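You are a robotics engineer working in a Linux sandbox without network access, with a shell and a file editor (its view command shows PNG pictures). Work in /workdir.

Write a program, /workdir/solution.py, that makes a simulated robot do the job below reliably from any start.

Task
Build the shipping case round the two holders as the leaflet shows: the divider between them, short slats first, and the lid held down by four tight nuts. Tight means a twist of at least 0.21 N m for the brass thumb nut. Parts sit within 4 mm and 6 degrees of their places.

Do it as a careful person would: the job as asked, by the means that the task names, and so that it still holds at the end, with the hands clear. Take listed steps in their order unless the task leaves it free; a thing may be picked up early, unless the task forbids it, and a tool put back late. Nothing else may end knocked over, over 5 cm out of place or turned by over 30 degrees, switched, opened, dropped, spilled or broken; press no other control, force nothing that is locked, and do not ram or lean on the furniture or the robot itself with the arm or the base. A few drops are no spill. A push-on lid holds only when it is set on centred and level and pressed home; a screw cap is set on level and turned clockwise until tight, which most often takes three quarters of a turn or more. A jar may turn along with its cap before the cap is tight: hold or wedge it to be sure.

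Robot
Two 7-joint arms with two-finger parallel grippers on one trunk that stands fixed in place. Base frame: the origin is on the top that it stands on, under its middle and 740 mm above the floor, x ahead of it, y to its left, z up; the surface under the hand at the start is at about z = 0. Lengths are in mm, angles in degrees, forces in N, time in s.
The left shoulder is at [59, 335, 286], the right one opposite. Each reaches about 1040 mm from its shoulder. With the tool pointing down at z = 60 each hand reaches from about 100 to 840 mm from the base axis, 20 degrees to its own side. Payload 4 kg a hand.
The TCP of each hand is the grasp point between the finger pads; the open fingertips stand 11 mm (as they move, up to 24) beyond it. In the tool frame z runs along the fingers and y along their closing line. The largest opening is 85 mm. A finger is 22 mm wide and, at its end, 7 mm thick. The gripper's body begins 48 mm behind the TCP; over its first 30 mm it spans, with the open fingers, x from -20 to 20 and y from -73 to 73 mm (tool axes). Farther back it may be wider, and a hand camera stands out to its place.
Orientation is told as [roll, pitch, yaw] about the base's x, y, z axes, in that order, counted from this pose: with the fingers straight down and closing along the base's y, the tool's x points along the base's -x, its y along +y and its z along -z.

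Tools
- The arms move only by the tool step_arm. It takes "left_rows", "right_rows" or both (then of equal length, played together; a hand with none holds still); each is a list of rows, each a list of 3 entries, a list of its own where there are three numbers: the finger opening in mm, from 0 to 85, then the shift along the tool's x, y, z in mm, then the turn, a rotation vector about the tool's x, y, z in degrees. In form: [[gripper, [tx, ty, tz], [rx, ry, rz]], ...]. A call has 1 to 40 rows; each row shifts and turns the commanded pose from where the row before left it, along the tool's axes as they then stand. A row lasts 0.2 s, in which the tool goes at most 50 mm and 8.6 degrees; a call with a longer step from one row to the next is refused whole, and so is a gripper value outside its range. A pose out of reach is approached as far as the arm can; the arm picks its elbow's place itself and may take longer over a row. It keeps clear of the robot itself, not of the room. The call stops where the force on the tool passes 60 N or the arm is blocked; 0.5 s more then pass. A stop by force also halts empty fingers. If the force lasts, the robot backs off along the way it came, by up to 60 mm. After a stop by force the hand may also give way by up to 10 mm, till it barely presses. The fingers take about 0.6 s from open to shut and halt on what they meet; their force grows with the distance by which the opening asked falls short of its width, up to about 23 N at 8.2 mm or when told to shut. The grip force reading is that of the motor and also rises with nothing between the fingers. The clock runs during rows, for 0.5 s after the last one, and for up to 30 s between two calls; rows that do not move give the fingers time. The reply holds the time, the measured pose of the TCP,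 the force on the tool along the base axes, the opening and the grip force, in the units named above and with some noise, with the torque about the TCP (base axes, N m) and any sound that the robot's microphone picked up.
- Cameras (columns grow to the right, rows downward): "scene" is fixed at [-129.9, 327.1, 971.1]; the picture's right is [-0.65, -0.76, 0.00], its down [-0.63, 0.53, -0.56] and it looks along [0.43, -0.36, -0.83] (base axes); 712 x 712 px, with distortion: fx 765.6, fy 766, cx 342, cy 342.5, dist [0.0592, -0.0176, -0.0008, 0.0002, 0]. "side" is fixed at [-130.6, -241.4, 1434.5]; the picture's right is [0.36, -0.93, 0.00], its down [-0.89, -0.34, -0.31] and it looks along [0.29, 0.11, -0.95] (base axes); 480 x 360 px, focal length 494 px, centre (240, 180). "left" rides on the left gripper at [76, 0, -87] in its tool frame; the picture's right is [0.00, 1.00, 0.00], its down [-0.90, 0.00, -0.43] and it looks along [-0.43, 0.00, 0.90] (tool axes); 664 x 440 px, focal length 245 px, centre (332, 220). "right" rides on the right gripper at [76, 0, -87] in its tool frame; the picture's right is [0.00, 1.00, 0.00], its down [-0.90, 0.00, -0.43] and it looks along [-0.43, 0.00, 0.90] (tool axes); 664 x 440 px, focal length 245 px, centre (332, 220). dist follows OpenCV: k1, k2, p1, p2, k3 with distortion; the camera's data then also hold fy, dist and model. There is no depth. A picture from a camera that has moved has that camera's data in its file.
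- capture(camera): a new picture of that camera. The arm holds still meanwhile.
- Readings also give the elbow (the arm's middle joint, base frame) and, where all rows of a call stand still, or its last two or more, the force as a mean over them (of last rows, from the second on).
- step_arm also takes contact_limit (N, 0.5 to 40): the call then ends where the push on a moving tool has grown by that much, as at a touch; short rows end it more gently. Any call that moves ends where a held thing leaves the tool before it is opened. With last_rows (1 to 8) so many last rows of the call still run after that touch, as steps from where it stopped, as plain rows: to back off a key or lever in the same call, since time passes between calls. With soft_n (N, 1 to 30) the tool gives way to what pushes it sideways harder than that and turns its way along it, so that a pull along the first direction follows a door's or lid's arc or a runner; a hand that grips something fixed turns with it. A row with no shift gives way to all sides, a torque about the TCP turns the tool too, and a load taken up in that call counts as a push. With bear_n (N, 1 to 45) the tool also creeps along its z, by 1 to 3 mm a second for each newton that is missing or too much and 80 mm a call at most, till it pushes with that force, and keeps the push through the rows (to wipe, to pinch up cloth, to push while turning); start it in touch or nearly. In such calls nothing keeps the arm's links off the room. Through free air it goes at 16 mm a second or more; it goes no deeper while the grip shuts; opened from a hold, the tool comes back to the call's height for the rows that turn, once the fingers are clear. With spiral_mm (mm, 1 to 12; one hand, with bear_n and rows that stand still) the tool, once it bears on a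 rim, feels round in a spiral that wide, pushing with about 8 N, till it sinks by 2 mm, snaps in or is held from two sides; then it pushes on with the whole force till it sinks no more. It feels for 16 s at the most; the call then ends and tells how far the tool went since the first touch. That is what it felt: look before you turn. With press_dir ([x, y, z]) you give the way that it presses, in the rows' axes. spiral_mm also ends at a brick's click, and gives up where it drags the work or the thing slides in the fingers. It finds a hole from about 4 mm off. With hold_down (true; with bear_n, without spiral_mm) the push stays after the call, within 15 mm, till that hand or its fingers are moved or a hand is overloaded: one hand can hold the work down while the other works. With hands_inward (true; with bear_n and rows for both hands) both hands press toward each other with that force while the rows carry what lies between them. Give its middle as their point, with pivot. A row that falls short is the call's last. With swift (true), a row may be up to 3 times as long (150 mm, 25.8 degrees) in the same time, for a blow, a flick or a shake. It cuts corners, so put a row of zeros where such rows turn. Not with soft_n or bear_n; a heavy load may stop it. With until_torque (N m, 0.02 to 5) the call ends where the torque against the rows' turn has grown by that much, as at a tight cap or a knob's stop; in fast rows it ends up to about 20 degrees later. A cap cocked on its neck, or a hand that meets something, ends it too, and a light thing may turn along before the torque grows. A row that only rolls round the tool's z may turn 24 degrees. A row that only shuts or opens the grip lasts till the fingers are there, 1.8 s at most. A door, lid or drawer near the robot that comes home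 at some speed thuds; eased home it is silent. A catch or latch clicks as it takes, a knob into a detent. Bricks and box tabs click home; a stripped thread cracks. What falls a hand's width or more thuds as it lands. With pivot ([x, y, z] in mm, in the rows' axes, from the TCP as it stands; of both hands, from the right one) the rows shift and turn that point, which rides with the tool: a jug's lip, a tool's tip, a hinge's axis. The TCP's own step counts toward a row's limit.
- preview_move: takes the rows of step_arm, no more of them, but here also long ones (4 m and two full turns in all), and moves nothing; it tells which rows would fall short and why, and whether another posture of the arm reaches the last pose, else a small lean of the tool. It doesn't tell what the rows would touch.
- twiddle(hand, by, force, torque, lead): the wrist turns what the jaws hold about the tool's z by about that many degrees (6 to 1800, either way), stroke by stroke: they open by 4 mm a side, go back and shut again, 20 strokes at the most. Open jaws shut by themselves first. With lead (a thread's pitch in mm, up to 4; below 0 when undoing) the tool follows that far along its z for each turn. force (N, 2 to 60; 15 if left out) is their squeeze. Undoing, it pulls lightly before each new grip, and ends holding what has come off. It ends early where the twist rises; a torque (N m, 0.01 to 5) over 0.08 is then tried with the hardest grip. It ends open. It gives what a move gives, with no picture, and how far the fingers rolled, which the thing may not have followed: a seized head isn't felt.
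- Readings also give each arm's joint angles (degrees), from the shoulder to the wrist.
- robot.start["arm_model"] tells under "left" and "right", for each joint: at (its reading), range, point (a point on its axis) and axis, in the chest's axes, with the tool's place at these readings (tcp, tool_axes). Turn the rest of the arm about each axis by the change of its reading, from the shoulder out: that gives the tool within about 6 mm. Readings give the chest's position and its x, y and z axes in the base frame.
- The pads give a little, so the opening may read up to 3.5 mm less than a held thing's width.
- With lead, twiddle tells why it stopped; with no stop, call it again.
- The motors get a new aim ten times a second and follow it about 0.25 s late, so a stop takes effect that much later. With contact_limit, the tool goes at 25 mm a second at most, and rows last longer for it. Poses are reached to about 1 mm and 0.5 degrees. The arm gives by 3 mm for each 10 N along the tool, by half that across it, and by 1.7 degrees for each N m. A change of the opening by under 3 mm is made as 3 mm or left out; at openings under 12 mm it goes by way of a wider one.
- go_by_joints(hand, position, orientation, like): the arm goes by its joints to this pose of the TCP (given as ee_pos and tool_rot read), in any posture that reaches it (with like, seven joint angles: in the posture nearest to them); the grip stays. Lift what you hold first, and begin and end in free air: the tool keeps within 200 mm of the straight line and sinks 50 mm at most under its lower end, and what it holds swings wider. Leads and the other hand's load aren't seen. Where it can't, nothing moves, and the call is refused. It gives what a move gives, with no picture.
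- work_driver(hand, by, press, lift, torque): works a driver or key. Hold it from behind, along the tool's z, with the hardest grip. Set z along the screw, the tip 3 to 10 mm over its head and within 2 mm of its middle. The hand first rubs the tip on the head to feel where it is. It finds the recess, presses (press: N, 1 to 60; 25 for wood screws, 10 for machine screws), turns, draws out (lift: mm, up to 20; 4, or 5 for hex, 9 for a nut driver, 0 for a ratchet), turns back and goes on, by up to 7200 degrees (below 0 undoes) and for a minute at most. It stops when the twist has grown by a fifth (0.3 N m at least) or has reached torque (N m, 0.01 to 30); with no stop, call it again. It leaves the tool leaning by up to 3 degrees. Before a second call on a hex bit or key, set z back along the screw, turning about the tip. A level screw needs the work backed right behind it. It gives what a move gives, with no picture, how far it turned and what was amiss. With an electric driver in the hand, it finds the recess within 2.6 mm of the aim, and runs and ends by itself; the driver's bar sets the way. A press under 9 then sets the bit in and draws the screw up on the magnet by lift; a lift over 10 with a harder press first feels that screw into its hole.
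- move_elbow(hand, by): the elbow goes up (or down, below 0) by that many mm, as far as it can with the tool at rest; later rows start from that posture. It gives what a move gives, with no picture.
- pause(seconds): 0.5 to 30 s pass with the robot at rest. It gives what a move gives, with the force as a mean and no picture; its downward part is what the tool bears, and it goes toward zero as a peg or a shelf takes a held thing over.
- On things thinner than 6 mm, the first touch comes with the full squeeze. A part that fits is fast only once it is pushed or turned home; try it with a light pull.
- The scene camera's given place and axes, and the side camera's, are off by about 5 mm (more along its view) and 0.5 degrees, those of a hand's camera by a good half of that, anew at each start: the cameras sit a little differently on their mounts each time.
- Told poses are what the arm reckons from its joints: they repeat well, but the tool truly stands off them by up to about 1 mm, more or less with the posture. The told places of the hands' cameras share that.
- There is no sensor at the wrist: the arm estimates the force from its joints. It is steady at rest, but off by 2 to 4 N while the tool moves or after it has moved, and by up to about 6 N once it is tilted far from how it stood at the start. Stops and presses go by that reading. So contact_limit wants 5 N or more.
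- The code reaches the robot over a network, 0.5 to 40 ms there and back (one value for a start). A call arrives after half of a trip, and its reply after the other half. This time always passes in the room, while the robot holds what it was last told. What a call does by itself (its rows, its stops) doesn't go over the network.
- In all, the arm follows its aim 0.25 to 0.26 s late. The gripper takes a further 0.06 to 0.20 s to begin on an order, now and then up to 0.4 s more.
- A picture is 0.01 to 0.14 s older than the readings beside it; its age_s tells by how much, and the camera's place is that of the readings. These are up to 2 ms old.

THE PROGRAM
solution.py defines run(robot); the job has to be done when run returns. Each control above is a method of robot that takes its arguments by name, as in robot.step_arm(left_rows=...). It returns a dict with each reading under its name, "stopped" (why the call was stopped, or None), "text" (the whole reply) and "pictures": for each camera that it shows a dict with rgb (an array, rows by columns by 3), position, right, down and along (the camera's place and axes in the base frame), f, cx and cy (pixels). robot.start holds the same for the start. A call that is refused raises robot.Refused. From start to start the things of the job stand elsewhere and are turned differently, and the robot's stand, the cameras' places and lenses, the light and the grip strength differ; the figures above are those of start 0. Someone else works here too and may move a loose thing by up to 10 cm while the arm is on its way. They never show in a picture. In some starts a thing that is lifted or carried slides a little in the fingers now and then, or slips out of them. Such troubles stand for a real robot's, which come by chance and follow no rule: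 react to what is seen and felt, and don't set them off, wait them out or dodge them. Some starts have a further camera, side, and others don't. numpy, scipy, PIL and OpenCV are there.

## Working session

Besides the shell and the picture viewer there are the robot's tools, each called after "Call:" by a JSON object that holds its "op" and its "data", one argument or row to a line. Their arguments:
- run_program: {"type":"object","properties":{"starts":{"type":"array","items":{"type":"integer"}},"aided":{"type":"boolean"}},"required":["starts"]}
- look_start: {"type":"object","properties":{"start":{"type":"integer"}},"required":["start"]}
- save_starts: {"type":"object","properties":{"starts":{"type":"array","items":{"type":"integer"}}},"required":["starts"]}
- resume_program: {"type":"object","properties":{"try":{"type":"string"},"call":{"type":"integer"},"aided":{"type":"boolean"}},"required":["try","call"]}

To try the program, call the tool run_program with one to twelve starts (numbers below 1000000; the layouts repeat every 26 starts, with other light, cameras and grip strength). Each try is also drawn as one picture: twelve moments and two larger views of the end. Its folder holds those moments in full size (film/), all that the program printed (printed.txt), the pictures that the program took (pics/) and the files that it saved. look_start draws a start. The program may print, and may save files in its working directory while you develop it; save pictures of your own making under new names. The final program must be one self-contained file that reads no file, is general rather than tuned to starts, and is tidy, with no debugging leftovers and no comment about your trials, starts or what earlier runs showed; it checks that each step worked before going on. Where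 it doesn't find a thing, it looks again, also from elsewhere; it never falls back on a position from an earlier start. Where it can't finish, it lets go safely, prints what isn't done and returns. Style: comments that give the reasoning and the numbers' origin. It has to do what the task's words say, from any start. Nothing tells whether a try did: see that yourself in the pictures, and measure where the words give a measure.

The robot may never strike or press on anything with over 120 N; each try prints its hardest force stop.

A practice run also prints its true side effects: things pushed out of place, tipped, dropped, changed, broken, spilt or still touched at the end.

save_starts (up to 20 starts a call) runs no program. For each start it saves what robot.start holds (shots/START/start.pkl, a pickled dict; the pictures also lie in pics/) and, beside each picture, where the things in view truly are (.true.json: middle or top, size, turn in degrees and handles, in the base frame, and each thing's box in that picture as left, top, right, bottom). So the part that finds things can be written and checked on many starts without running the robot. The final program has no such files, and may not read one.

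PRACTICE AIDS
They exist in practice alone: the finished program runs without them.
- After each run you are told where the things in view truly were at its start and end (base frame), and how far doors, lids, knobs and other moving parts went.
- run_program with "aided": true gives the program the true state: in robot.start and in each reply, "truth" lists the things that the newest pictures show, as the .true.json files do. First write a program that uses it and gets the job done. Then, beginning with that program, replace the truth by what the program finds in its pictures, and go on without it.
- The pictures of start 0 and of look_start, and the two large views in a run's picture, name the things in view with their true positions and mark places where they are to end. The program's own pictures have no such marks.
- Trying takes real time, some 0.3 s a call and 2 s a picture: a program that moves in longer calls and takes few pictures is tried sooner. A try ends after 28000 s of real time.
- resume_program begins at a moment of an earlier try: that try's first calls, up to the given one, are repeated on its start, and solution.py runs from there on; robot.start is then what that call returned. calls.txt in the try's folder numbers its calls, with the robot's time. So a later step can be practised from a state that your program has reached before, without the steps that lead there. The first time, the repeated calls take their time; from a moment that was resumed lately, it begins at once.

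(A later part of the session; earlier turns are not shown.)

```bash
cd /workdir && wc -l dev/p*.py && cat dev/p1_geometry.py
```

```text
  351 dev/p1_geometry.py
  376 dev/p2_vision.py
  215 dev/p3_arm.py
  522 dev/p4_job.py
 1464 total
"""Builds the shipping case: divider, two holders, twelve slats, lid and four thumb nuts.

All seeing is done with the hand cameras. Their mounts are calibrated first; after that every
part is found by laying its known edges over the pictures, on the table before it is gripped
and again in the fingers before it is set down. Lengths are in mm, angles in degrees; a pose
is a 4 x 4 matrix.
"""
import collections
import copy
import functools
import itertools

import cv2
import numpy as np
from scipy import ndimage
from scipy.spatial.transform import Rotation

# Sizes of the parts, triangulated from close pictures. The case's frame lies on the table
# under the middle of its floor, with x along the short side and y along the long one.
ROD_X, ROD_Y, ROD_TOP, ROD_RADIUS = 62.0, 103.0, 199.0, 4.0
PLATE_X, PLATE_Y = 77.0, 118.0          # half sizes of the floor and of the lid
FLOOR_TOP, RAIL_TOP, BLOCK_TOP = 12.0, 34.0, 36.0
SLAT_WIDTH, SLAT_HEIGHT, HOLE_RADIUS = 18.0, 27.0, 5.1
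LID_THICKNESS, HANDLE_TOP = 8.0, 34.0
LID_SEAT = FLOOR_TOP + 6 * SLAT_HEIGHT
NUT_RADIUS, NUT_HEIGHT, THREAD_PITCH = 13.0, 15.0, 1.25
NUT_SEAT = LID_SEAT + LID_THICKNESS
THREAD_TOP = 190.0                      # a nut slides over the rod's plain tip down to here
HOLDER_Y = 47.0                         # middles of the blocks that the holders go over
HOLDER_HEIGHT, HOLDER_TAPER = 158.0, 3.8
DIVIDER_HEIGHT, STAND_BOTTOM = 140.0, 6.0
RODS = [np.array([sx * ROD_X, sy * ROD_Y]) for sy in (-1, 1) for sx in (1, -1)]

X, Y, Z = np.eye(3)
GRAZING = 0.06                          # the sine of the flattest angle at which a face still shows


# ---------------------------------------------------------------- poses and solids

def pose(x=0.0, y=0.0, z=0.0, roll=0.0, pitch=0.0, yaw=0.0):
    out = np.eye(4)
    out[:3, :3] = Rotation.from_euler("xyz", [roll, pitch, yaw], degrees=True).as_matrix()
    out[:3, 3] = x, y, z
    return out


def twist(step):
    """The pose of a shift and a rotation vector."""
    out = pose(*step[:3])
    out[:3, :3] = Rotation.from_rotvec(step[3:], degrees=True).as_matrix()
    return out


def untwist(frame):
    return np.r_[frame[:3, 3], Rotation.from_matrix(frame[:3, :3]).as_rotvec(degrees=True)]


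def angles(frame):
    """Roll, pitch and yaw of a pose."""
    return Rotation.from_matrix(frame[:3, :3]).as_euler("xyz", degrees=True)


def shifted(frame, shift):
    """The pose moved along the base's axes."""
    return pose(*shift) @ frame


def inverse(frame):
    return np.linalg.inv(frame)


def carry(frame, points):
    return np.asarray(points, float) @ frame[:3, :3].T + frame[:3, 3]


def unit(vectors):
    vectors = np.asarray(vectors, float)
    return vectors / (np.linalg.norm(vectors, axis=-1, keepdims=True) + 1e-12)


def apart(a, b):
    """Level distance between two poses."""
    return float(np.linalg.norm(a[:2, 3] - b[:2, 3]))


def differ(a, b):
    """Whether two poses are more than 4 mm or 4 degrees apart."""
    return np.abs(untwist(inverse(a) @ b)).max() > 4


def box(xs, ys, zs, frame=np.eye(4)):
    """A solid: six planes (n, d), with n.p + d < 0 inside."""
    planes = [np.r_[sign * axis, -sign * bound]
              for axis, span in zip((X, Y, Z), (xs, ys, zs))
              for sign, bound in ((-1, min(span)), (1, max(span)))]
    return np.array(planes) @ inverse(frame)


def moved(solids, frame):
    return np.reshape(solids, (-1, 6, 4)) @ inverse(frame)


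def clearance(points, solids):
    """How far the points stay outside the solids (never more than the true distance)."""
    if len(solids) == 0:
        return np.inf
    depth = solids[:, :, :3] @ np.reshape(points, (-1, 3)).T + solids[:, :, 3:]
    return float(depth.max(axis=1).min())


def hidden(points, eye, solids, margin=1.0):
    """For each point: does the sight line from the eye pass through a solid before it?"""
    if len(solids) == 0:
        return np.zeros(len(points), bool)
    at_eye = (solids[:, :, :3] @ eye + solids[:, :, 3] - margin)[:, :, None]
    slope = solids[:, :, :3] @ (points - eye).T
    cut = -at_eye / np.where(np.abs(slope) < 1e-9, 1e-9, slope)
    enter = np.where(slope < 0, cut, 0.0).max(axis=1)
    leave = np.where(slope >= 0, cut, np.inf).min(axis=1)
    before = 1.0 - 4.0 / np.linalg.norm(points - eye, axis=1)
    return (enter < np.minimum(leave, before)).any(axis=0)


# ---------------------------------------------------------------- the gripper's shape

def finger_joint(opening):
    """(y, z) in the tool frame of the pin that carries a finger. It swings on a 57.5 mm link,
    which gives the stated 11 to 24 mm by which the tips stand beyond the TCP."""
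    y = 7.5 + opening / 2
    return y, -77.5 + np.sqrt(57.5 ** 2 - (y - 13.2) ** 2)


def tip_reach(opening):
    return finger_joint(opening)[1] + 44.5


def gripper_pieces(opening):
    """The gripper as boxes (x span, y span, z span, frame) in the tool frame."""
    y, z = finger_joint(opening)
    crank = np.radians(33.3) - np.arcsin((y - 13.2) / 57.5)
    elbow = (30.6 + 31.7 * np.cos(crank), -83.5 + 31.7 * np.sin(crank))
    links = [((13.2, -77.5), (y, z), 19.5, 6.0), (elbow, (y + 18, z - 6.5), 13.5, 6.0),
             ((y + 18, z - 6.5), (y, z), 11.0, 6.0), ((y + 3, z), (y - 2, z + 26), 11.0, 5.0)]
    pieces = []
    for side in (pose(), pose(yaw=180)):
        pieces.append(((-11, 11), (opening / 2, opening / 2 + 7), (z + 5, z + 44.5), side))
        for (y0, z0), (y1, z1), half_x, half in links:
            along = pose(0, y0, z0, roll=np.degrees(np.arctan2(y0 - y1, z1 - z0)))
            length = np.hypot(y1 - y0, z1 - z0)
            pieces.append(((-half_x, half_x), (-half, half), (-half, length + 2), side @ along))
    pieces.append(((-38, 38), (-38, 38), (-150, -64), pose()))      # the palm
    return pieces


CAMERA_AND_WRIST = [((58, 96), (-22, 22), (-115, -78), pose()), ((-48, 85), (-48, 48), (-260, -135), pose())]


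@functools.cache
def hand_solids(opening):
    return np.array([box(*piece) for piece in gripper_pieces(opening) + CAMERA_AND_WRIST])


@functools.cache
def hand_points(opening):
    """Points all over the hand, for testing how near it comes to things."""
    clouds = []
    for *spans, frame in gripper_pieces(opening) + CAMERA_AND_WRIST:
        ticks = [np.linspace(a, b, int(np.clip(abs(b - a) // 9 + 2, 3, 6))) for a, b in spans]
        clouds.append(carry(frame, list(itertools.product(*ticks))))
    return np.vstack(clouds)


# ---------------------------------------------------------------- the parts' shapes

def edge(a, b, faces, count=None, drop=(0, 0, 0), radius=0.0):
    """Sample points of a straight edge, as rows of: point, direction, the normals of the two
    faces that meet there, the way across the second face, and a radius for the flank of a rod.
    The edge shows where either normal reaches GRAZING toward the eye; so a shortened normal
    asks for a squarer view of its face."""
    a, b = np.array(a, float), np.array(b, float)
    length = np.linalg.norm(b - a)
    count = count or int(np.clip(length // 6, 2, 30))
    inset = min(0.3, 3.0 / length)
    return [np.r_[a + (b - a) * t, unit(b - a), faces[0], faces[1], drop, radius]
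            for t in np.linspace(inset, 1 - inset, count)]


def ring(x, y, z, radius, count=16, normal=Z):
    """The rim of a hole, or of a disc, in a face that looks up."""
    turns = np.linspace(0, 2 * np.pi, count, endpoint=False)
    return [np.r_[x + radius * c, y + radius * s, z, -s, c, 0, normal, normal, 0, 0, 0, 0]
            for c, s in zip(np.cos(turns), np.sin(turns))]


def placed(rows, frame):
    return [np.r_[carry(frame, row[:3]), np.ravel(row[3:15].reshape(4, 3) @ frame[:3, :3].T), row[15]] for row in rows]


def top_face(xs, ys, z, height, ends=None):
    """The four upper edges of a block."""
    down = (0, 0, -height)
    rows = []
    for x, out in zip(sorted(xs), (-X, X)):
        rows += edge((x, ys[0], z), (x, ys[1], z), (Z, out), ends, down)
    for y, out in zip(sorted(ys), (-Y, Y)):
        rows += edge((xs[0], y, z), (xs[1], y, z), (Z, out), None, down)
    return rows


class Shape:
    """A kind of part. Its origin is the middle of its underside and the fingers close along its y.

    groups: sets of edges, each of which has to show; solids: the room it fills; inner: points on
    its material; feet: the points that have to find their seat; width: what the fingers span;
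    rest: the origin's height on the table; period: the turn after which it looks the same.

    For a part that has fallen, spines: one of each kind of its long edges; holds: frames at which
    the fingers can close along y, each with the width there; flip: how it can be turned over
    and still be the same."""

    def __init__(self, name, groups, solids=(), inner=(), feet=(), width=0.0, rest=0.0, period=180,
                 spines=(), holds=(), flip=np.eye(4)):
        self.name, self.width, self.rest, self.period = name, width, rest, period
        self.edges = np.array([np.r_[row, k] for k, rows in enumerate(groups) for row in rows])
        self.solids, self.inner, self.feet = np.array(solids), np.array(inner, float), np.array(feet, float)
        self.spines, self.holds, self.flip = np.array(spines, float), holds, flip


def slat_shape(name, span):
    """The holes lie at x = +-span, 15 mm from the ends. A face's outline counts where the face is
    seen at 14 degrees or more, its holes from 42 degrees on."""
    x, y, z = span + 15, SLAT_WIDTH / 2, SLAT_HEIGHT / 2
    flanks, ends, holes = [], {-1: [], 1: []}, {-1: [], 1: []}
    for roll, side in itertools.product((0, 90, 180, 270), (-1, 1)):
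        face, (half, out) = pose(z=z, roll=roll), (z, y) if roll % 180 else (y, z)
        flanks += placed(edge((-x, side * half, out), (x, side * half, out), (Z / 4, side * Y / 20),
                              int(x // 8), -2 * out * Z), face)
        ends[side] += placed(edge((side * x, -half, out), (side * x, half, out), (Z / 4, side * X / 20),
                                  4, -2 * out * Z), face)
        if roll % 180 == 0:
            holes[side] += placed(ring(side * span, 0, out, HOLE_RADIUS, 12, Z / 11), face)
    holds = [(pose(along, 0, z, roll=roll), width) for along in np.linspace(-span, span, int(span // 10) + 1)
             for roll, width in ((0, SLAT_WIDTH), (90, SLAT_HEIGHT))]
    return Shape(name, [flanks, *ends.values(), *holes.values()], [box((-x, x), (-y, y), (0, 2 * z))],
                 [(along, 0, z) for along in np.linspace(12 - span, span - 12, 9)], [(span, 0, 0), (-span, 0, 0)],
                 SLAT_WIDTH, spines=[((-x, y, 0), (x, y, 0))], holds=holds, flip=pose(z=2 * z, roll=180))


def lid_shape():
    """The long side and the handle run along x."""
    xs, ys, top = (-PLATE_Y, PLATE_Y), (-PLATE_X, PLATE_X), LID_THICKNESS
    groups = [top_face(xs, ys, top, top), [row for y, x in RODS for row in ring(x, y, top, HOLE_RADIUS, 20)]]
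    solids = [box(xs, ys, (0, top)), box((-50, 50), (-9, 9), (top, HANDLE_TOP))]
    return Shape("lid", groups, solids, [(x, y, top) for x in (-85, 85) for y in (-66, 0, 66)],
                 [(x, y, 0) for y, x in RODS], 18.0, spines=[[(x, y, top) for x in xs] for y in ys],
                 holds=[(pose(x, 0, HANDLE_TOP - 12), 18.0) for x in (-38, 38)])


def case_shape():
    floor, rods = top_face((-PLATE_X, PLATE_X), (-PLATE_Y, PLATE_Y), FLOOR_TOP, FLOOR_TOP), []
    solids = [box((-PLATE_X, PLATE_X), (-PLATE_Y, PLATE_Y), (0, FLOOR_TOP))]
    for y in (-12.0, -5.8, 5.8, 12.0):      # the rails beside the divider's slot
        floor += edge((-40, y, RAIL_TOP), (40, y, RAIL_TOP), (Z, Z), 8)
    for x, y in RODS:
        for side in (-1, 1):            # the tips are sampled densely: under the lid nothing else shows
            rods += edge((x, y, 30), (x, y, NUT_SEAT), (Z, Z), 28, radius=side * ROD_RADIUS)
            rods += edge((x, y, NUT_SEAT + 3), (x, y, ROD_TOP), (Z, Z), 6, radius=side * ROD_RADIUS)
        rods += ring(x, y, ROD_TOP, ROD_RADIUS - 1, 12)
        solids.append(box((x - 4, x + 4), (y - 4, y + 4), (0, ROD_TOP)))
    return Shape("case", [floor, rods], solids, [(x, y, FLOOR_TOP) for x in (-55, 55) for y in (-70, 0, 70)])


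def holder_shape():
    """An open tube of four 7 mm boards with scalloped tops; it widens upward. The wide boards face y."""
    def on_wide(x, z, depth=0.0):
        return x, 29.9 + 0.065 * z - depth, z

    def on_narrow(y, z, depth=0.0):
        return 33.4 + 0.0886 * z - depth, y, z

    wide_top = [(-47.7, 157.7), (-41.5, 157.7), (-26.9, 144.6), (26.9, 144.6), (41.5, 157.7), (47.7, 157.7)]
    narrow_top = [(-28.4, 156.5), (-17.3, 146.5), (17.3, 146.5), (28.4, 156.5)]
    groups, solids, inner = [], [], []
    for turn in (pose(), pose(yaw=180)):
        wide, narrow, end = carry(turn, unit([(0, 1, -0.065), (1, 0, -0.089), (-1, 0, -0.081)]))
        lines = [([on_board(*point, depth) for point in top], (Z, Z if depth else out)) for depth in (0, 6.8)
                 for on_board, top, out in ((on_wide, wide_top, wide), (on_narrow, narrow_top, narrow))]
        lines += [([on_wide(-35, 0), on_wide(*wide_top[0])], (wide, end)),
                  ([on_wide(35, 0), on_wide(*wide_top[-1])], (wide, narrow)),
                  ([on_wide(-35, 0), on_wide(35, 0)], (wide, wide)),
                  ([on_narrow(-22, 0), on_narrow(22, 0)], (narrow, narrow))]
        groups.append([row for line, faces in lines for a, b in itertools.pairwise(carry(turn, line))
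                       for row in edge(a, b, faces, int(min(np.linalg.norm(b - a) // 5 + 1, 12)))])
        inner += list(carry(turn, [on_wide(x, 144.6, 3.4) for x in (-20, 20)] + [on_narrow(y, 146.5, 3.4) for y in (-10, 10)]))
        for low, high, half in ((0, 75, 38), (75, 145, 44)):
            solids.append(box((-half, half), (-7, 0), (low, high), turn @ pose(y=29.9, roll=-HOLDER_TAPER)))
            solids.append(box((-7, 0), (6 - half, half - 6), (low, high), turn @ pose(x=33.4, pitch=5)))
        solids += [box((34 * x, 48 * x), (25, 40), (144, HOLDER_HEIGHT), turn) for x in (-1, 1)]
    # It can be taken round the outside where it is narrow enough, clear of the hand holes at half height.
    holds = [(pose(z=z), 2 * on_wide(0, z)[1]) for z in (15, 35, 55, 120)]
    holds += [(pose(z=z, yaw=90), 2 * on_narrow(0, z)[0]) for z in (15, 35, 55)]
    return Shape("holder", groups, solids, inner, [(x, y, 0) for x in (-27, 27) for y in (-22, 22)], 7.5, holds=holds,
                 spines=[(on_wide(-35, 0), on_wide(*wide_top[0])), (on_wide(35, 0), on_wide(*wide_top[-1]))])


def divider_shape():
    top = DIVIDER_HEIGHT
    edges = top_face((-50, 50), (-3, 3), top, top, ends=2)
    for sx, sy in itertools.product((-1, 1), repeat=2):
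        edges += edge((50 * sx, 3 * sy, 30), (50 * sx, 3 * sy, top), (sx * X, sy * Y), 10)
    return Shape("divider", [edges], [box((-50, 50), (-3, 3), (0, top))],
                 [(x, 0, z) for x in (-42, 0, 42) for z in (60, 100, top)],
                 [(-40, 0, 0), (40, 0, 0)], 6.0, rest=STAND_BOTTOM, spines=[((50, 3, 0), (50, 3, top))],
                 holds=[(pose(x, 0, z), 6.0) for x in (-38, 0, 38) for z in (12, 70, top - 12)],
                 flip=pose(z=top, roll=180))


def nut_shape():
    groups = [ring(0, 0, NUT_HEIGHT, NUT_RADIUS, 32), ring(0, 0, NUT_HEIGHT, 4.1, 16)]
    return Shape("nut", groups, [box((-12, 12), (-12, 12), (0, NUT_HEIGHT))],
                 [row[:3] for row in ring(0, 0, NUT_HEIGHT, 8.5, 6)], [(0, 0, 0)], 2 * NUT_RADIUS, period=0)


SHORT, LONG = slat_shape("short slat", ROD_X), slat_shape("long slat", ROD_Y)
LID, CASE, HOLDER, DIVIDER, NUT = lid_shape(), case_shape(), holder_shape(), divider_shape(), nut_shape()


class Part:
    """A shape at a pose. support is the share of its edges that the pictures bore out; it is astray
    if it doesn't stand on the table as it was laid out."""

    def __init__(self, shape, frame, support=1.0, astray=False):
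        self.shape, self.pose, self.support, self.astray = shape, frame, support, astray

    def solids(self):
        return moved(self.shape.solids, self.pose)

    def resting(self):
        """Its pose set flat on the table, so that a fit's small errors don't add up from look to look."""
        x, y, _ = carry(self.pose, self.shape.edges[:, :3].mean(axis=0) * Z)
        return pose(x, y, self.shape.rest, yaw=angles(self.pose)[2])


def joined(*solids):
    return np.concatenate([np.zeros((0, 6, 4))] + [np.reshape(some, (-1, 6, 4)) for some in solids])


def solids_of(parts):
    return joined(*(part.solids() for part in parts))
```

```bash
cd /workdir && cat dev/p2_vision.py
```

```text
# ---------------------------------------------------------------- seeing

def sample(image, pixels):
    """The image at fractional pixel places."""
    flat = np.reshape(pixels, (-1, pixels.shape[-2], 2)).astype(np.float32)
    out = np.concatenate([cv2.remap(image, flat[first:first + 30000], None, cv2.INTER_LINEAR,       # remap's limit
                                    borderMode=cv2.BORDER_REPLICATE) for first in range(0, len(flat), 30000)])
    return out.reshape(pixels.shape[:-1] + image.shape[2:])


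def edge_field(image, blur):
    """Edges as double-angle vectors of length 0 to 1. Summed along a line's normal they
    reward an edge that runs with the line and punish one that crosses it."""
    gx, gy = (cv2.Sobel(image, cv2.CV_32F, *order, scale=1 / 8) for order in ((1, 0), (0, 1)))
    xx, yy, xy = (gx * gx).sum(2), (gy * gy).sum(2), (gx * gy).sum(2)
    field = np.dstack([xx - yy, 2 * xy]) / (xx + yy + 9.0 ** 2)[..., None]    # grain stays under 9 a pixel
    return cv2.GaussianBlur(field, (0, 0), blur)


def camera_pose(picture):
    frame = pose(*picture["position"])
    frame[:3, :3] = Rotation.from_matrix(np.array([picture[key] for key in ("right", "down", "along")]).T).as_matrix()
    return frame


class View:
    """A hand camera's picture. holder is the camera's told pose on the tool, mount the correction
    to that, and load the solids of what the fingers hold, in the tool frame."""

    def __init__(self, picture, holder, mount, opening, load=()):
        self.image = cv2.GaussianBlur(np.asarray(picture["rgb"], np.float32), (0, 0), 0.5)
        self.focal = picture["f"]
        self.centre = np.array([picture["cx"], picture["cy"]]) - 0.5
        self.told = camera_pose(picture)
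        self.camera, self.tool = self.told @ twist(mount), self.told @ inverse(holder)
        self.opening, self.load = opening, load
        # Wood and brass are redder than the green mat, whose own tint depends on the camera.
        red, green = self.image[..., 0], self.image[..., 1]
        warmth = (red - green) / (red + green + 20)
        self.warmth = warmth - np.percentile(warmth[:240][green[:240] > 40], 12)

    @property
    def eye(self):
        return self.camera[:3, 3]

    def from_tool(self, tool):
        """The same camera with the tool at another pose."""
        view = copy.copy(self)
        view.camera, view.tool = tool @ inverse(self.tool) @ self.camera, tool
        return view

    def in_hand(self):
        """The view counted from the tool, for looking at what rides in the fingers."""
        view = self.from_tool(pose())
        view.load = ()
        return view

    def depth(self, points):
        return (points - self.eye) @ self.camera[:3, 2]

    def project(self, points):
        local = (points - self.eye) @ self.camera[:3, :3]
        return local[..., :2] / np.maximum(local[..., 2:], 1.0) * self.focal + self.centre

    def within(self, pixels, border=4):
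        height, width = self.image.shape[:2]
        return ((pixels >= border) & (pixels < (width - border, height - border))).all(axis=-1)

    def sees(self, points, solids=()):
        fingers = hand_solids(round(self.opening))[:-len(CAMERA_AND_WRIST)]
        blocks = joined(moved(joined(fingers, self.load), self.tool), solids)
        return self.within(self.project(points)) & (self.depth(points) > 20) & ~hidden(points, self.eye, blocks)

    def free(self):
        """1 where the picture isn't covered by the gripper, 0 there and along its border."""
        free = np.pad(np.ones(np.subtract(self.image.shape[:2], 2), np.float32), 1)
        for *spans, frame in gripper_pieces(self.opening):
            corners = carry(frame, list(itertools.product(*spans)))
            corners[:, 2] = np.maximum(corners[:, 2], -85)      # the rest is behind the camera
            hull = cv2.convexHull(self.project(carry(self.tool, corners)).astype(np.int32))
            cv2.fillConvexPoly(free, hull, 0)
        return cv2.erode(free, np.ones((9, 9), np.uint8))

    def field(self):
        return edge_field(self.image, 1.0) * self.free[..., None]

    def plane(self, xs, ys, z):
        """Pixels of a level grid of points."""
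        grid = np.stack(np.broadcast_arrays(xs[None, :], ys[:, None], z), axis=-1)
        return self.project(grid)


def trace(view, edges, frame):
    """Where a part's edge samples lie, in space and in the picture, and their normals there."""
    points, along = carry(frame, edges[:, :3]), edges[:, 3:6] @ frame[:3, :3].T
    points = points + edges[:, 15:16] * unit(np.cross(along, view.eye - points))
    pixels = view.project(points)
    normals = unit(view.project(points + 0.1 * along) - pixels)[:, ::-1] * (1, -1)
    return points, pixels, normals


def usable_edges(view, edges, frame, solids):
    """The samples that this view shows, without those whose side face is seen so nearly
    edge-on that its two edges blur into one."""
    points, pixels, normals = trace(view, edges, frame)
    sight = unit(view.eye - points) @ frame[:3, :3]
    first, second = (edges[:, 6:9] * sight).sum(1), (edges[:, 9:12] * sight).sum(1)
    flank = np.abs(((view.project(points + edges[:, 12:15] @ frame[:3, :3].T) - pixels) * normals).sum(1))
    blurred = (second > 0) & (flank > 0.4) & (flank < 3.0)
    facing = (np.maximum(first, second) > GRAZING) | (edges[:, 15] != 0)
    return edges[facing & ~blurred & view.sees(points, solids)]


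def find_steps(view, pixels, normals, reach):
    """Along each normal, the offset of the best colour step within reach, and its steepness."""
    ticks = np.arange(-reach - 2.5, reach + 2.51, 0.25)
    line = pixels[:, None] + normals[:, None] * ticks[:, None]
    along = (normals[:, ::-1] * (1, -1))[:, None]
    profile = sum(sample(view.image, line + k * along) for k in (-0.8, 0, 0.8)) / 3

    def steepness(values):
        return 4 * np.linalg.norm(ndimage.gaussian_filter1d(values, 1.5, axis=1, order=1), axis=2)

    slope = steepness(profile)
    peaks = (slope == ndimage.maximum_filter1d(slope, 5, axis=1)) & (np.abs(ticks) <= reach + 0.5)
    merit = np.sqrt(slope) * peaks / (1 + 0.5 * (ticks / reach) ** 2)
    best, rows = merit.argmax(1), np.arange(len(pixels))
    # The lens blurs light, not grey levels: only with the gamma undone is the step's middle
    # where the edge is.
    slope_of_light = steepness((profile / 255) ** 2.2) * (np.abs(ticks - ticks[best, None]) <= 1.75)
    weight = np.maximum(slope_of_light - 0.6 * slope_of_light.max(1, keepdims=True), 0) + 1e-12
    return (weight * ticks).sum(1) / weight.sum(1), slope[rows, best] * (merit[rows, best] > 0)


LYING = (10, 10, 1.0, 0.3, 0.3, 6)      # how far a fit may move a part that rests on something level


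def fit(shape, guess, views, freedom=LYING, solids=(), reaches=(4, 2.5, 1.5, 1.5)):
    """Moves the shape from the guess until its edges lie on the pictures' edges."""
    step, stiffness = np.zeros(6), np.diag(1 / np.array(freedom, float) ** 2)
    edges = [usable_edges(view, shape.edges, guess, solids) for view in views]
    pairs = [(view, rows) for view, rows in zip(views, edges) if len(rows)]
    if sum(map(len, edges)) < 12:
        return Part(shape, guess, 0.0)
    for reach in reaches:
        frame, slopes, offsets, strengths, slack = guess @ twist(step), [], [], [], []
        for view, rows in pairs:
            points, pixels, normals = trace(view, rows, frame)
            offset, strength = find_steps(view, pixels, normals, reach)
            outward = (normals * (pixels - view.centre)).sum(1, keepdims=True)
            by_shift = np.hstack([normals * view.focal, -outward]) @ view.camera[:3, :3].T
            by_shift /= view.depth(points)[:, None]
            by_turn = np.radians(np.cross(points - frame[:3, 3], by_shift))
            slopes.append(np.hstack([by_shift @ guess[:3, :3], by_turn @ guess[:3, :3]]))
            offsets.append(offset)
            strengths.append(strength)
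            slack.append(0.55 + 0.2 * view.focal / view.depth(points))      # the shapes are good to 0.2 mm
        slopes, offsets, found = np.vstack(slopes), np.hstack(offsets), np.hstack(strengths) > 5
        change = np.zeros(6)
        for scale in (reach, reach / 2, reach / 4, reach / 4):
            weight = found / (1 + ((offsets - slopes @ change) / scale) ** 2) ** 2 / 0.7 ** 2
            change = np.linalg.solve(slopes.T * weight @ slopes + stiffness,
                                     slopes.T * weight @ offsets - stiffness @ step)
        step = step + change
    agrees, groups = found & (np.abs(offsets - slopes @ change) < np.hstack(slack)), np.vstack(edges)[:, 16]
    shown = [k for k in set(groups) if np.sum(groups == k) > np.sum(shape.edges[:, 16] == k) / 3]
    support = min([agrees.mean()] + [agrees[groups == k].mean() + 0.3 for k in shown])
    return Part(shape, guess @ twist(step), float(support))


def woodenness(part, views, solids=()):
    """The share of the part's inner points that don't show the mat's colour."""
    points, votes = carry(part.pose, part.shape.inner), []
    for view in views:
        pixels = view.project(points)
        bright = sample(view.image, pixels)[:, 0] > 225         # where the red is clipped, the colour is lost
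        votes += list(((sample(view.warmth, pixels) > 0.045) | bright)[view.sees(points, solids)])
    return float(np.mean(votes)) if votes else 0.0


def level_template(shape, yaw):
    """The shape's level edges, turned: their places, their heights in steps of 4 mm below the
    topmost one, and their normals as double-angle vectors."""
    rows = shape.edges[(np.abs(shape.edges[:, 5]) < 0.8) & (shape.edges[:, 2] > 1)]
    turn = pose(z=shape.rest, yaw=yaw)
    points, along = carry(turn, rows[:, :3]), rows[:, 3:6] @ turn[:3, :3].T
    double = 2 * np.arctan2(along[:, 0], -along[:, 1])
    top = points[:, 2].max()
    heights = np.round(top - 4 * np.round((top - points[:, 2]) / 4 - 1e-6), 1)
    return points[:, :2], heights, np.c_[np.cos(double), np.sin(double)].astype(np.float32)


def candidates(shape, views, region, count):
    """Rough poses of a shape that rests on the table in region = (x0, x1, y0, y1). The pictures
    are laid onto the planes of its edges, where only edges at that height agree between them."""
    cell = 2.0 if shape.period else 1.0
    places, heights, _ = level_template(shape, 0)
    extent = np.linalg.norm(places, axis=1).max()
    pad = int(extent / cell) + 2
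    xs, ys = (np.arange(a - pad * cell, b + pad * cell, cell) for a, b in (region[:2], region[2:]))
    fields = {z: np.zeros((len(ys), len(xs), 3), np.float32) for z in set(heights)}
    for view in views:
        for z, total in fields.items():
            pixels = view.plane(xs, ys, z)
            seen = cv2.erode(sample(view.free, pixels), np.ones((5, 5), np.uint8))
            total += np.dstack([edge_field(sample(view.image, pixels), 0.9) * seen[..., None], seen])
    fields = {z: [total[..., k] / np.maximum(total[..., 2], 1) for k in (0, 1)] for z, total in fields.items()}
    best = np.full((len(ys) - 2 * pad, len(xs) - 2 * pad), -1.0, np.float32)
    best_yaw = np.zeros_like(best)
    for yaw in np.arange(0, shape.period or 1, np.degrees(1.8 * cell / extent)):
        score = np.zeros_like(best)
        places, heights, normals = level_template(shape, yaw)
        for (i, j), z, normal in zip(np.round(places / cell).astype(int) + pad, heights, normals):
            for field, weight in zip(fields[z], normal):
                score += weight * field[j:j + best.shape[0], i:i + best.shape[1]]
        score /= len(places)
        best_yaw[score > best] = yaw
        best = np.maximum(best, score)
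    rows, columns = np.nonzero((best == ndimage.maximum_filter(best, 7)) & (best > 0.1))
    order = np.argsort(-best[rows, columns])[:count]
    return [pose(xs[columns[k] + pad], ys[rows[k] + pad], shape.rest, yaw=best_yaw[rows[k], columns[k]])
            for k in order]


def clearest(fits, views, count, solids, least):
    """Up to count of the fits that are well borne out and take up no other thing's room."""
    parts = []
    for part in sorted(fits, key=lambda part: -part.support):
        inner = carry(part.pose, part.shape.inner)
        if (part.support >= least and woodenness(part, views, solids) > 0.75
                and clearance(inner, solids_of(parts)) > 5 and clearance(inner, joined(solids)) > 1):
            parts.append(part)
    return parts[:count]


def detect(shape, views, region, count, solids, least):
    """Up to count parts of this shape that rest on the table in the region."""
    fits = [fit(shape, guess, views, solids=solids) for guess in candidates(shape, views, region, 2 * count + 5)]
    return clearest(fits, views, count, solids, least)


def edge_strength(view, points, along):
    """How plainly the picture shows edges that run through the points in those directions."""
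    pixels = view.project(points)
    x, y = np.moveaxis(unit(view.project(points + along) - pixels), -1, 0)
    return (sample(view.field, pixels) * np.stack([y * y - x * x, -2 * x * y], axis=-1)).sum(-1)


def stray_edges(views, solids):
    """The plainest straight edges over the table that belong to none of the solids, as pairs of
    end points. Each line in one picture is cut with the planes of the lines in the others."""
    fans, found = [], []
    for view in views:
        ends = cv2.createLineSegmentDetector().detect(view.image[..., 0].astype(np.uint8))[0].reshape(-1, 2, 2)
        ends = ends[(np.linalg.norm(ends[:, 0] - ends[:, 1], axis=1) > 22) & sample(view.free, ends).all(axis=1)]
        rays = np.dstack([(ends - view.centre) / view.focal, np.ones((len(ends), 2))]) @ view.camera[:3, :3].T
        fans.append((view.eye, unit(rays), unit(np.cross(rays[:, 0], rays[:, 1]))))
    for (eye, rays, planes), (other_eye, other_rays, other_planes) in itertools.permutations(fans, 2):
        a, b = np.nonzero(np.abs(planes @ other_planes.T) < 0.97)       # planes that cross at 14 degrees or more
        depth = (other_planes[b] @ (other_eye - eye))[:, None, None] / (rays[a] @ other_planes[b, :, None] + 1e-9)
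        ends = eye + depth * rays[a]
        toward = unit(ends.mean(axis=1) - other_eye)[:, :, None]
        overlap = (other_rays[b] @ toward).min(axis=(1, 2)) > other_rays.prod(axis=1).sum(axis=1)[b]
        length = np.linalg.norm(ends[:, 0] - ends[:, 1], axis=1)
        over_table = ((ends > (60, -720, 3)) & (ends < (680, 720, 260))).all(axis=(1, 2))
        found.append(ends[overlap & over_table & (length > 45) & (length < 245)])
    ends = np.vstack(found)
    points = ends[:, :1] + np.linspace(0.05, 0.95, 8)[:, None] * (ends[:, 1:] - ends[:, :1])
    clear = np.all([(points @ solid[:, :3].T + solid[:, 3]).max(axis=2) > 3 for solid in solids], axis=0).mean(axis=1) > 0.5
    ends, points = ends[clear], points[clear]
    along = unit(ends[:, 1:] - ends[:, :1])
    score = sum(np.maximum(edge_strength(view, points, along).mean(axis=1), 0) ** 2 for view in views)
    score, chosen = score * np.linalg.norm(ends[:, 0] - ends[:, 1], axis=1) ** 0.25, []
    for _ in range(min(len(ends), 90)):     # a line's other pieces count for less once it has been chosen
        best = ends[score.argmax()]
        in_line = np.linalg.norm(np.cross(ends - best[0], unit(best[1] - best[0])), axis=2).max(axis=1) < 4
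        same = np.minimum(np.abs(ends - best).max(axis=(1, 2)), np.abs(ends - best[::-1]).max(axis=(1, 2))) < 15
        score[in_line] *= np.where(same[in_line], 0, 0.8)
        chosen.append(best)
    return chosen


def line_frame(start, end):
    """A frame at start whose x points to end."""
    frame = pose(*start)
    frame[:3, :3] = Rotation.align_vectors([end - start], [X])[0].as_matrix()
    return frame


def detect_astray(shape, views, strays, count, solids, least):
    """Up to count parts of this shape in any pose: one of its long edges is laid along a stray
    edge, end to end, and it is turned about that in steps that move it by 8 mm."""
    rows = shape.edges[::max(1, len(shape.edges) // 90)]
    girth = np.abs(carry(inverse(line_frame(*shape.spines[0])), rows[:, :3])[:, 1:]).max()
    rolls = np.array([pose(roll=roll) for roll in np.arange(0, 360, np.degrees(8 / girth))])
    guesses, fits = [], []
    for ends, spine in itertools.product(strays, shape.spines):
        frames = np.vstack([line_frame(*seen) @ rolls @ inverse(line_frame(*own))
                            for seen in (ends, ends[::-1]) for own in (spine, spine[::-1])])
        points, along, first, second = (rows[:, k:k + 3] @ frames[:, :3, :3].transpose(0, 2, 1) for k in (0, 3, 6, 9))
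        points += frames[:, None, :3, 3]
        total, shown = 0, 1
        for view in views:
            sight = unit(view.eye - points)
            facing = np.maximum((first * sight).sum(2), (second * sight).sum(2)) > GRAZING
            total, shown = total + (edge_strength(view, points, along) * facing).sum(1), shown + facing.sum(1)
        score = total / shown * (points[..., 2].min(axis=1) > -5)
        guesses += [(score[k], frames[k]) for k in np.argsort(-score)[:2]]
    for _, frame in sorted(guesses, key=lambda guess: -guess[0]):
        inner = carry(frame, shape.inner)
        new = all(np.linalg.norm(carry(part.pose, shape.inner).mean(0) - inner.mean(0)) > 5 for part in fits)
        if new and clearance(inner, solids) > -1 and len(fits) < 12 + 6 * count:
            for reaches in ((5, 4, 2.5, 1.5), (4, 2.5, 1.5, 1.5)):
                part = fit(shape, frame, views, (8,) * 6, solids, reaches)
                frame = part.pose
            fits.append(Part(shape, frame @ shape.flip if frame[2, 2] < 0 else frame, part.support, True))
    return clearest(fits, views, count, solids, least)


def holes_in(view, z):
    """Middles of the dark round holes in the faces that lie z above the table."""
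    xs, ys = np.arange(60.0, 560), np.arange(-700.0, 700)
    pixels = view.plane(xs, ys, z)
    sharp = np.linalg.norm(np.gradient(pixels, axis=1), axis=2) > 0.45      # a hole spans 4 pixels or more
    red = sample(view.image[..., 0], pixels)
    radius = np.hypot(*np.mgrid[-8:9, -8:9])
    core = cv2.filter2D(red, -1, (radius < 3.3) / np.sum(radius < 3.3))
    collar = cv2.erode(cv2.GaussianBlur(red, (0, 0), 0.8), ((radius > 6.6) & (radius < 7.6)).astype(np.uint8))
    contrast = (collar - core) / (collar + 20) * (sharp & view.within(pixels, 12))
    hole = Shape("hole", [ring(0, 0, 0, HOLE_RADIUS, 24)])
    fits = [fit(hole, pose(xs[i], ys[j], z), [view], (5, 5, 0.01, 0.01, 0.01, 0.01), reaches=(2, 1.5))
            for j, i in zip(*np.nonzero((contrast == ndimage.maximum_filter(contrast, 11)) & (contrast > 0.25)))]
    return [part.pose[:3, 3] for part in fits if part.support > 0.85]


def calibrate(views):
    """The correction of a hand camera's told pose that makes the slats' and the lid's holes
    stand still from view to view. Also gives how many sightings agree with it."""
    sightings = [(k, place) for k, view in enumerate(views) for place in holes_in(view, SLAT_HEIGHT)]
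    holes, used = [], set()
    for _, place in sightings:          # no two holes are nearer than 30 mm to each other
        near = [n for n, (_, other) in enumerate(sightings) if n not in used and np.linalg.norm(other - place) < 17]
        if len({sightings[n][0] for n in near}) == len(near) >= 3:
            used.update(near)
            holes.append([sightings[n] for n in near])
    if len(holes) < 4:
        return np.zeros(6), 0
    which = np.array([(n, k) for n, seen in enumerate(holes) for k, _ in seen])
    pixels = np.array([views[k].project(place) for seen in holes for k, place in seen])
    told = np.array([view.told for view in views])
    # The unknowns are the mount's shift and turn and the holes' places, each with a prior.
    prior = np.r_[np.zeros(6), np.ravel([seen[0][1] for seen in holes])]
    spread = np.r_[5, 5, 8, 0.5, 0.5, 0.5, np.full(3 * len(holes), 50.0)]

    def errors(values):
        cameras = inverse(told @ twist(values[:6]))[which[:, 1]]
        local = np.einsum("nij,nj->ni", cameras[:, :3, :3], values[6:].reshape(-1, 3)[which[:, 0]]) + cameras[:, :3, 3]
        return np.r_[np.ravel(local[:, :2] / local[:, 2:] * views[0].focal + views[0].centre - pixels),
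                     0.3 * (values - prior) / spread]

    values = prior.copy()
    for scales in ((10, 5, 2, 1), (3, 1.5, 0.8, 0.8)):
        for scale in scales:
            error = errors(values)
            slopes = np.array([(errors(values + 1e-3 * axis) - error) / 1e-3 for axis in np.eye(len(values))]).T
            weight = 1 / (1 + (error / scale) ** 2)
            weight[pixels.size:] = 1
            values -= np.linalg.solve(slopes.T * weight @ slopes, slopes.T * weight @ error)
        # Now it is plain which holes are the lid's. Their known heights fix the mount along its view.
        prior[8::3] = np.where(values[8::3] > (SLAT_HEIGHT + LID_THICKNESS) / 2, SLAT_HEIGHT, LID_THICKNESS)
        spread[8::3] = 0.2
    return values[:6], int(np.sum(np.abs(errors(values)[:pixels.size]).reshape(-1, 2).max(axis=1) < 0.8))
```

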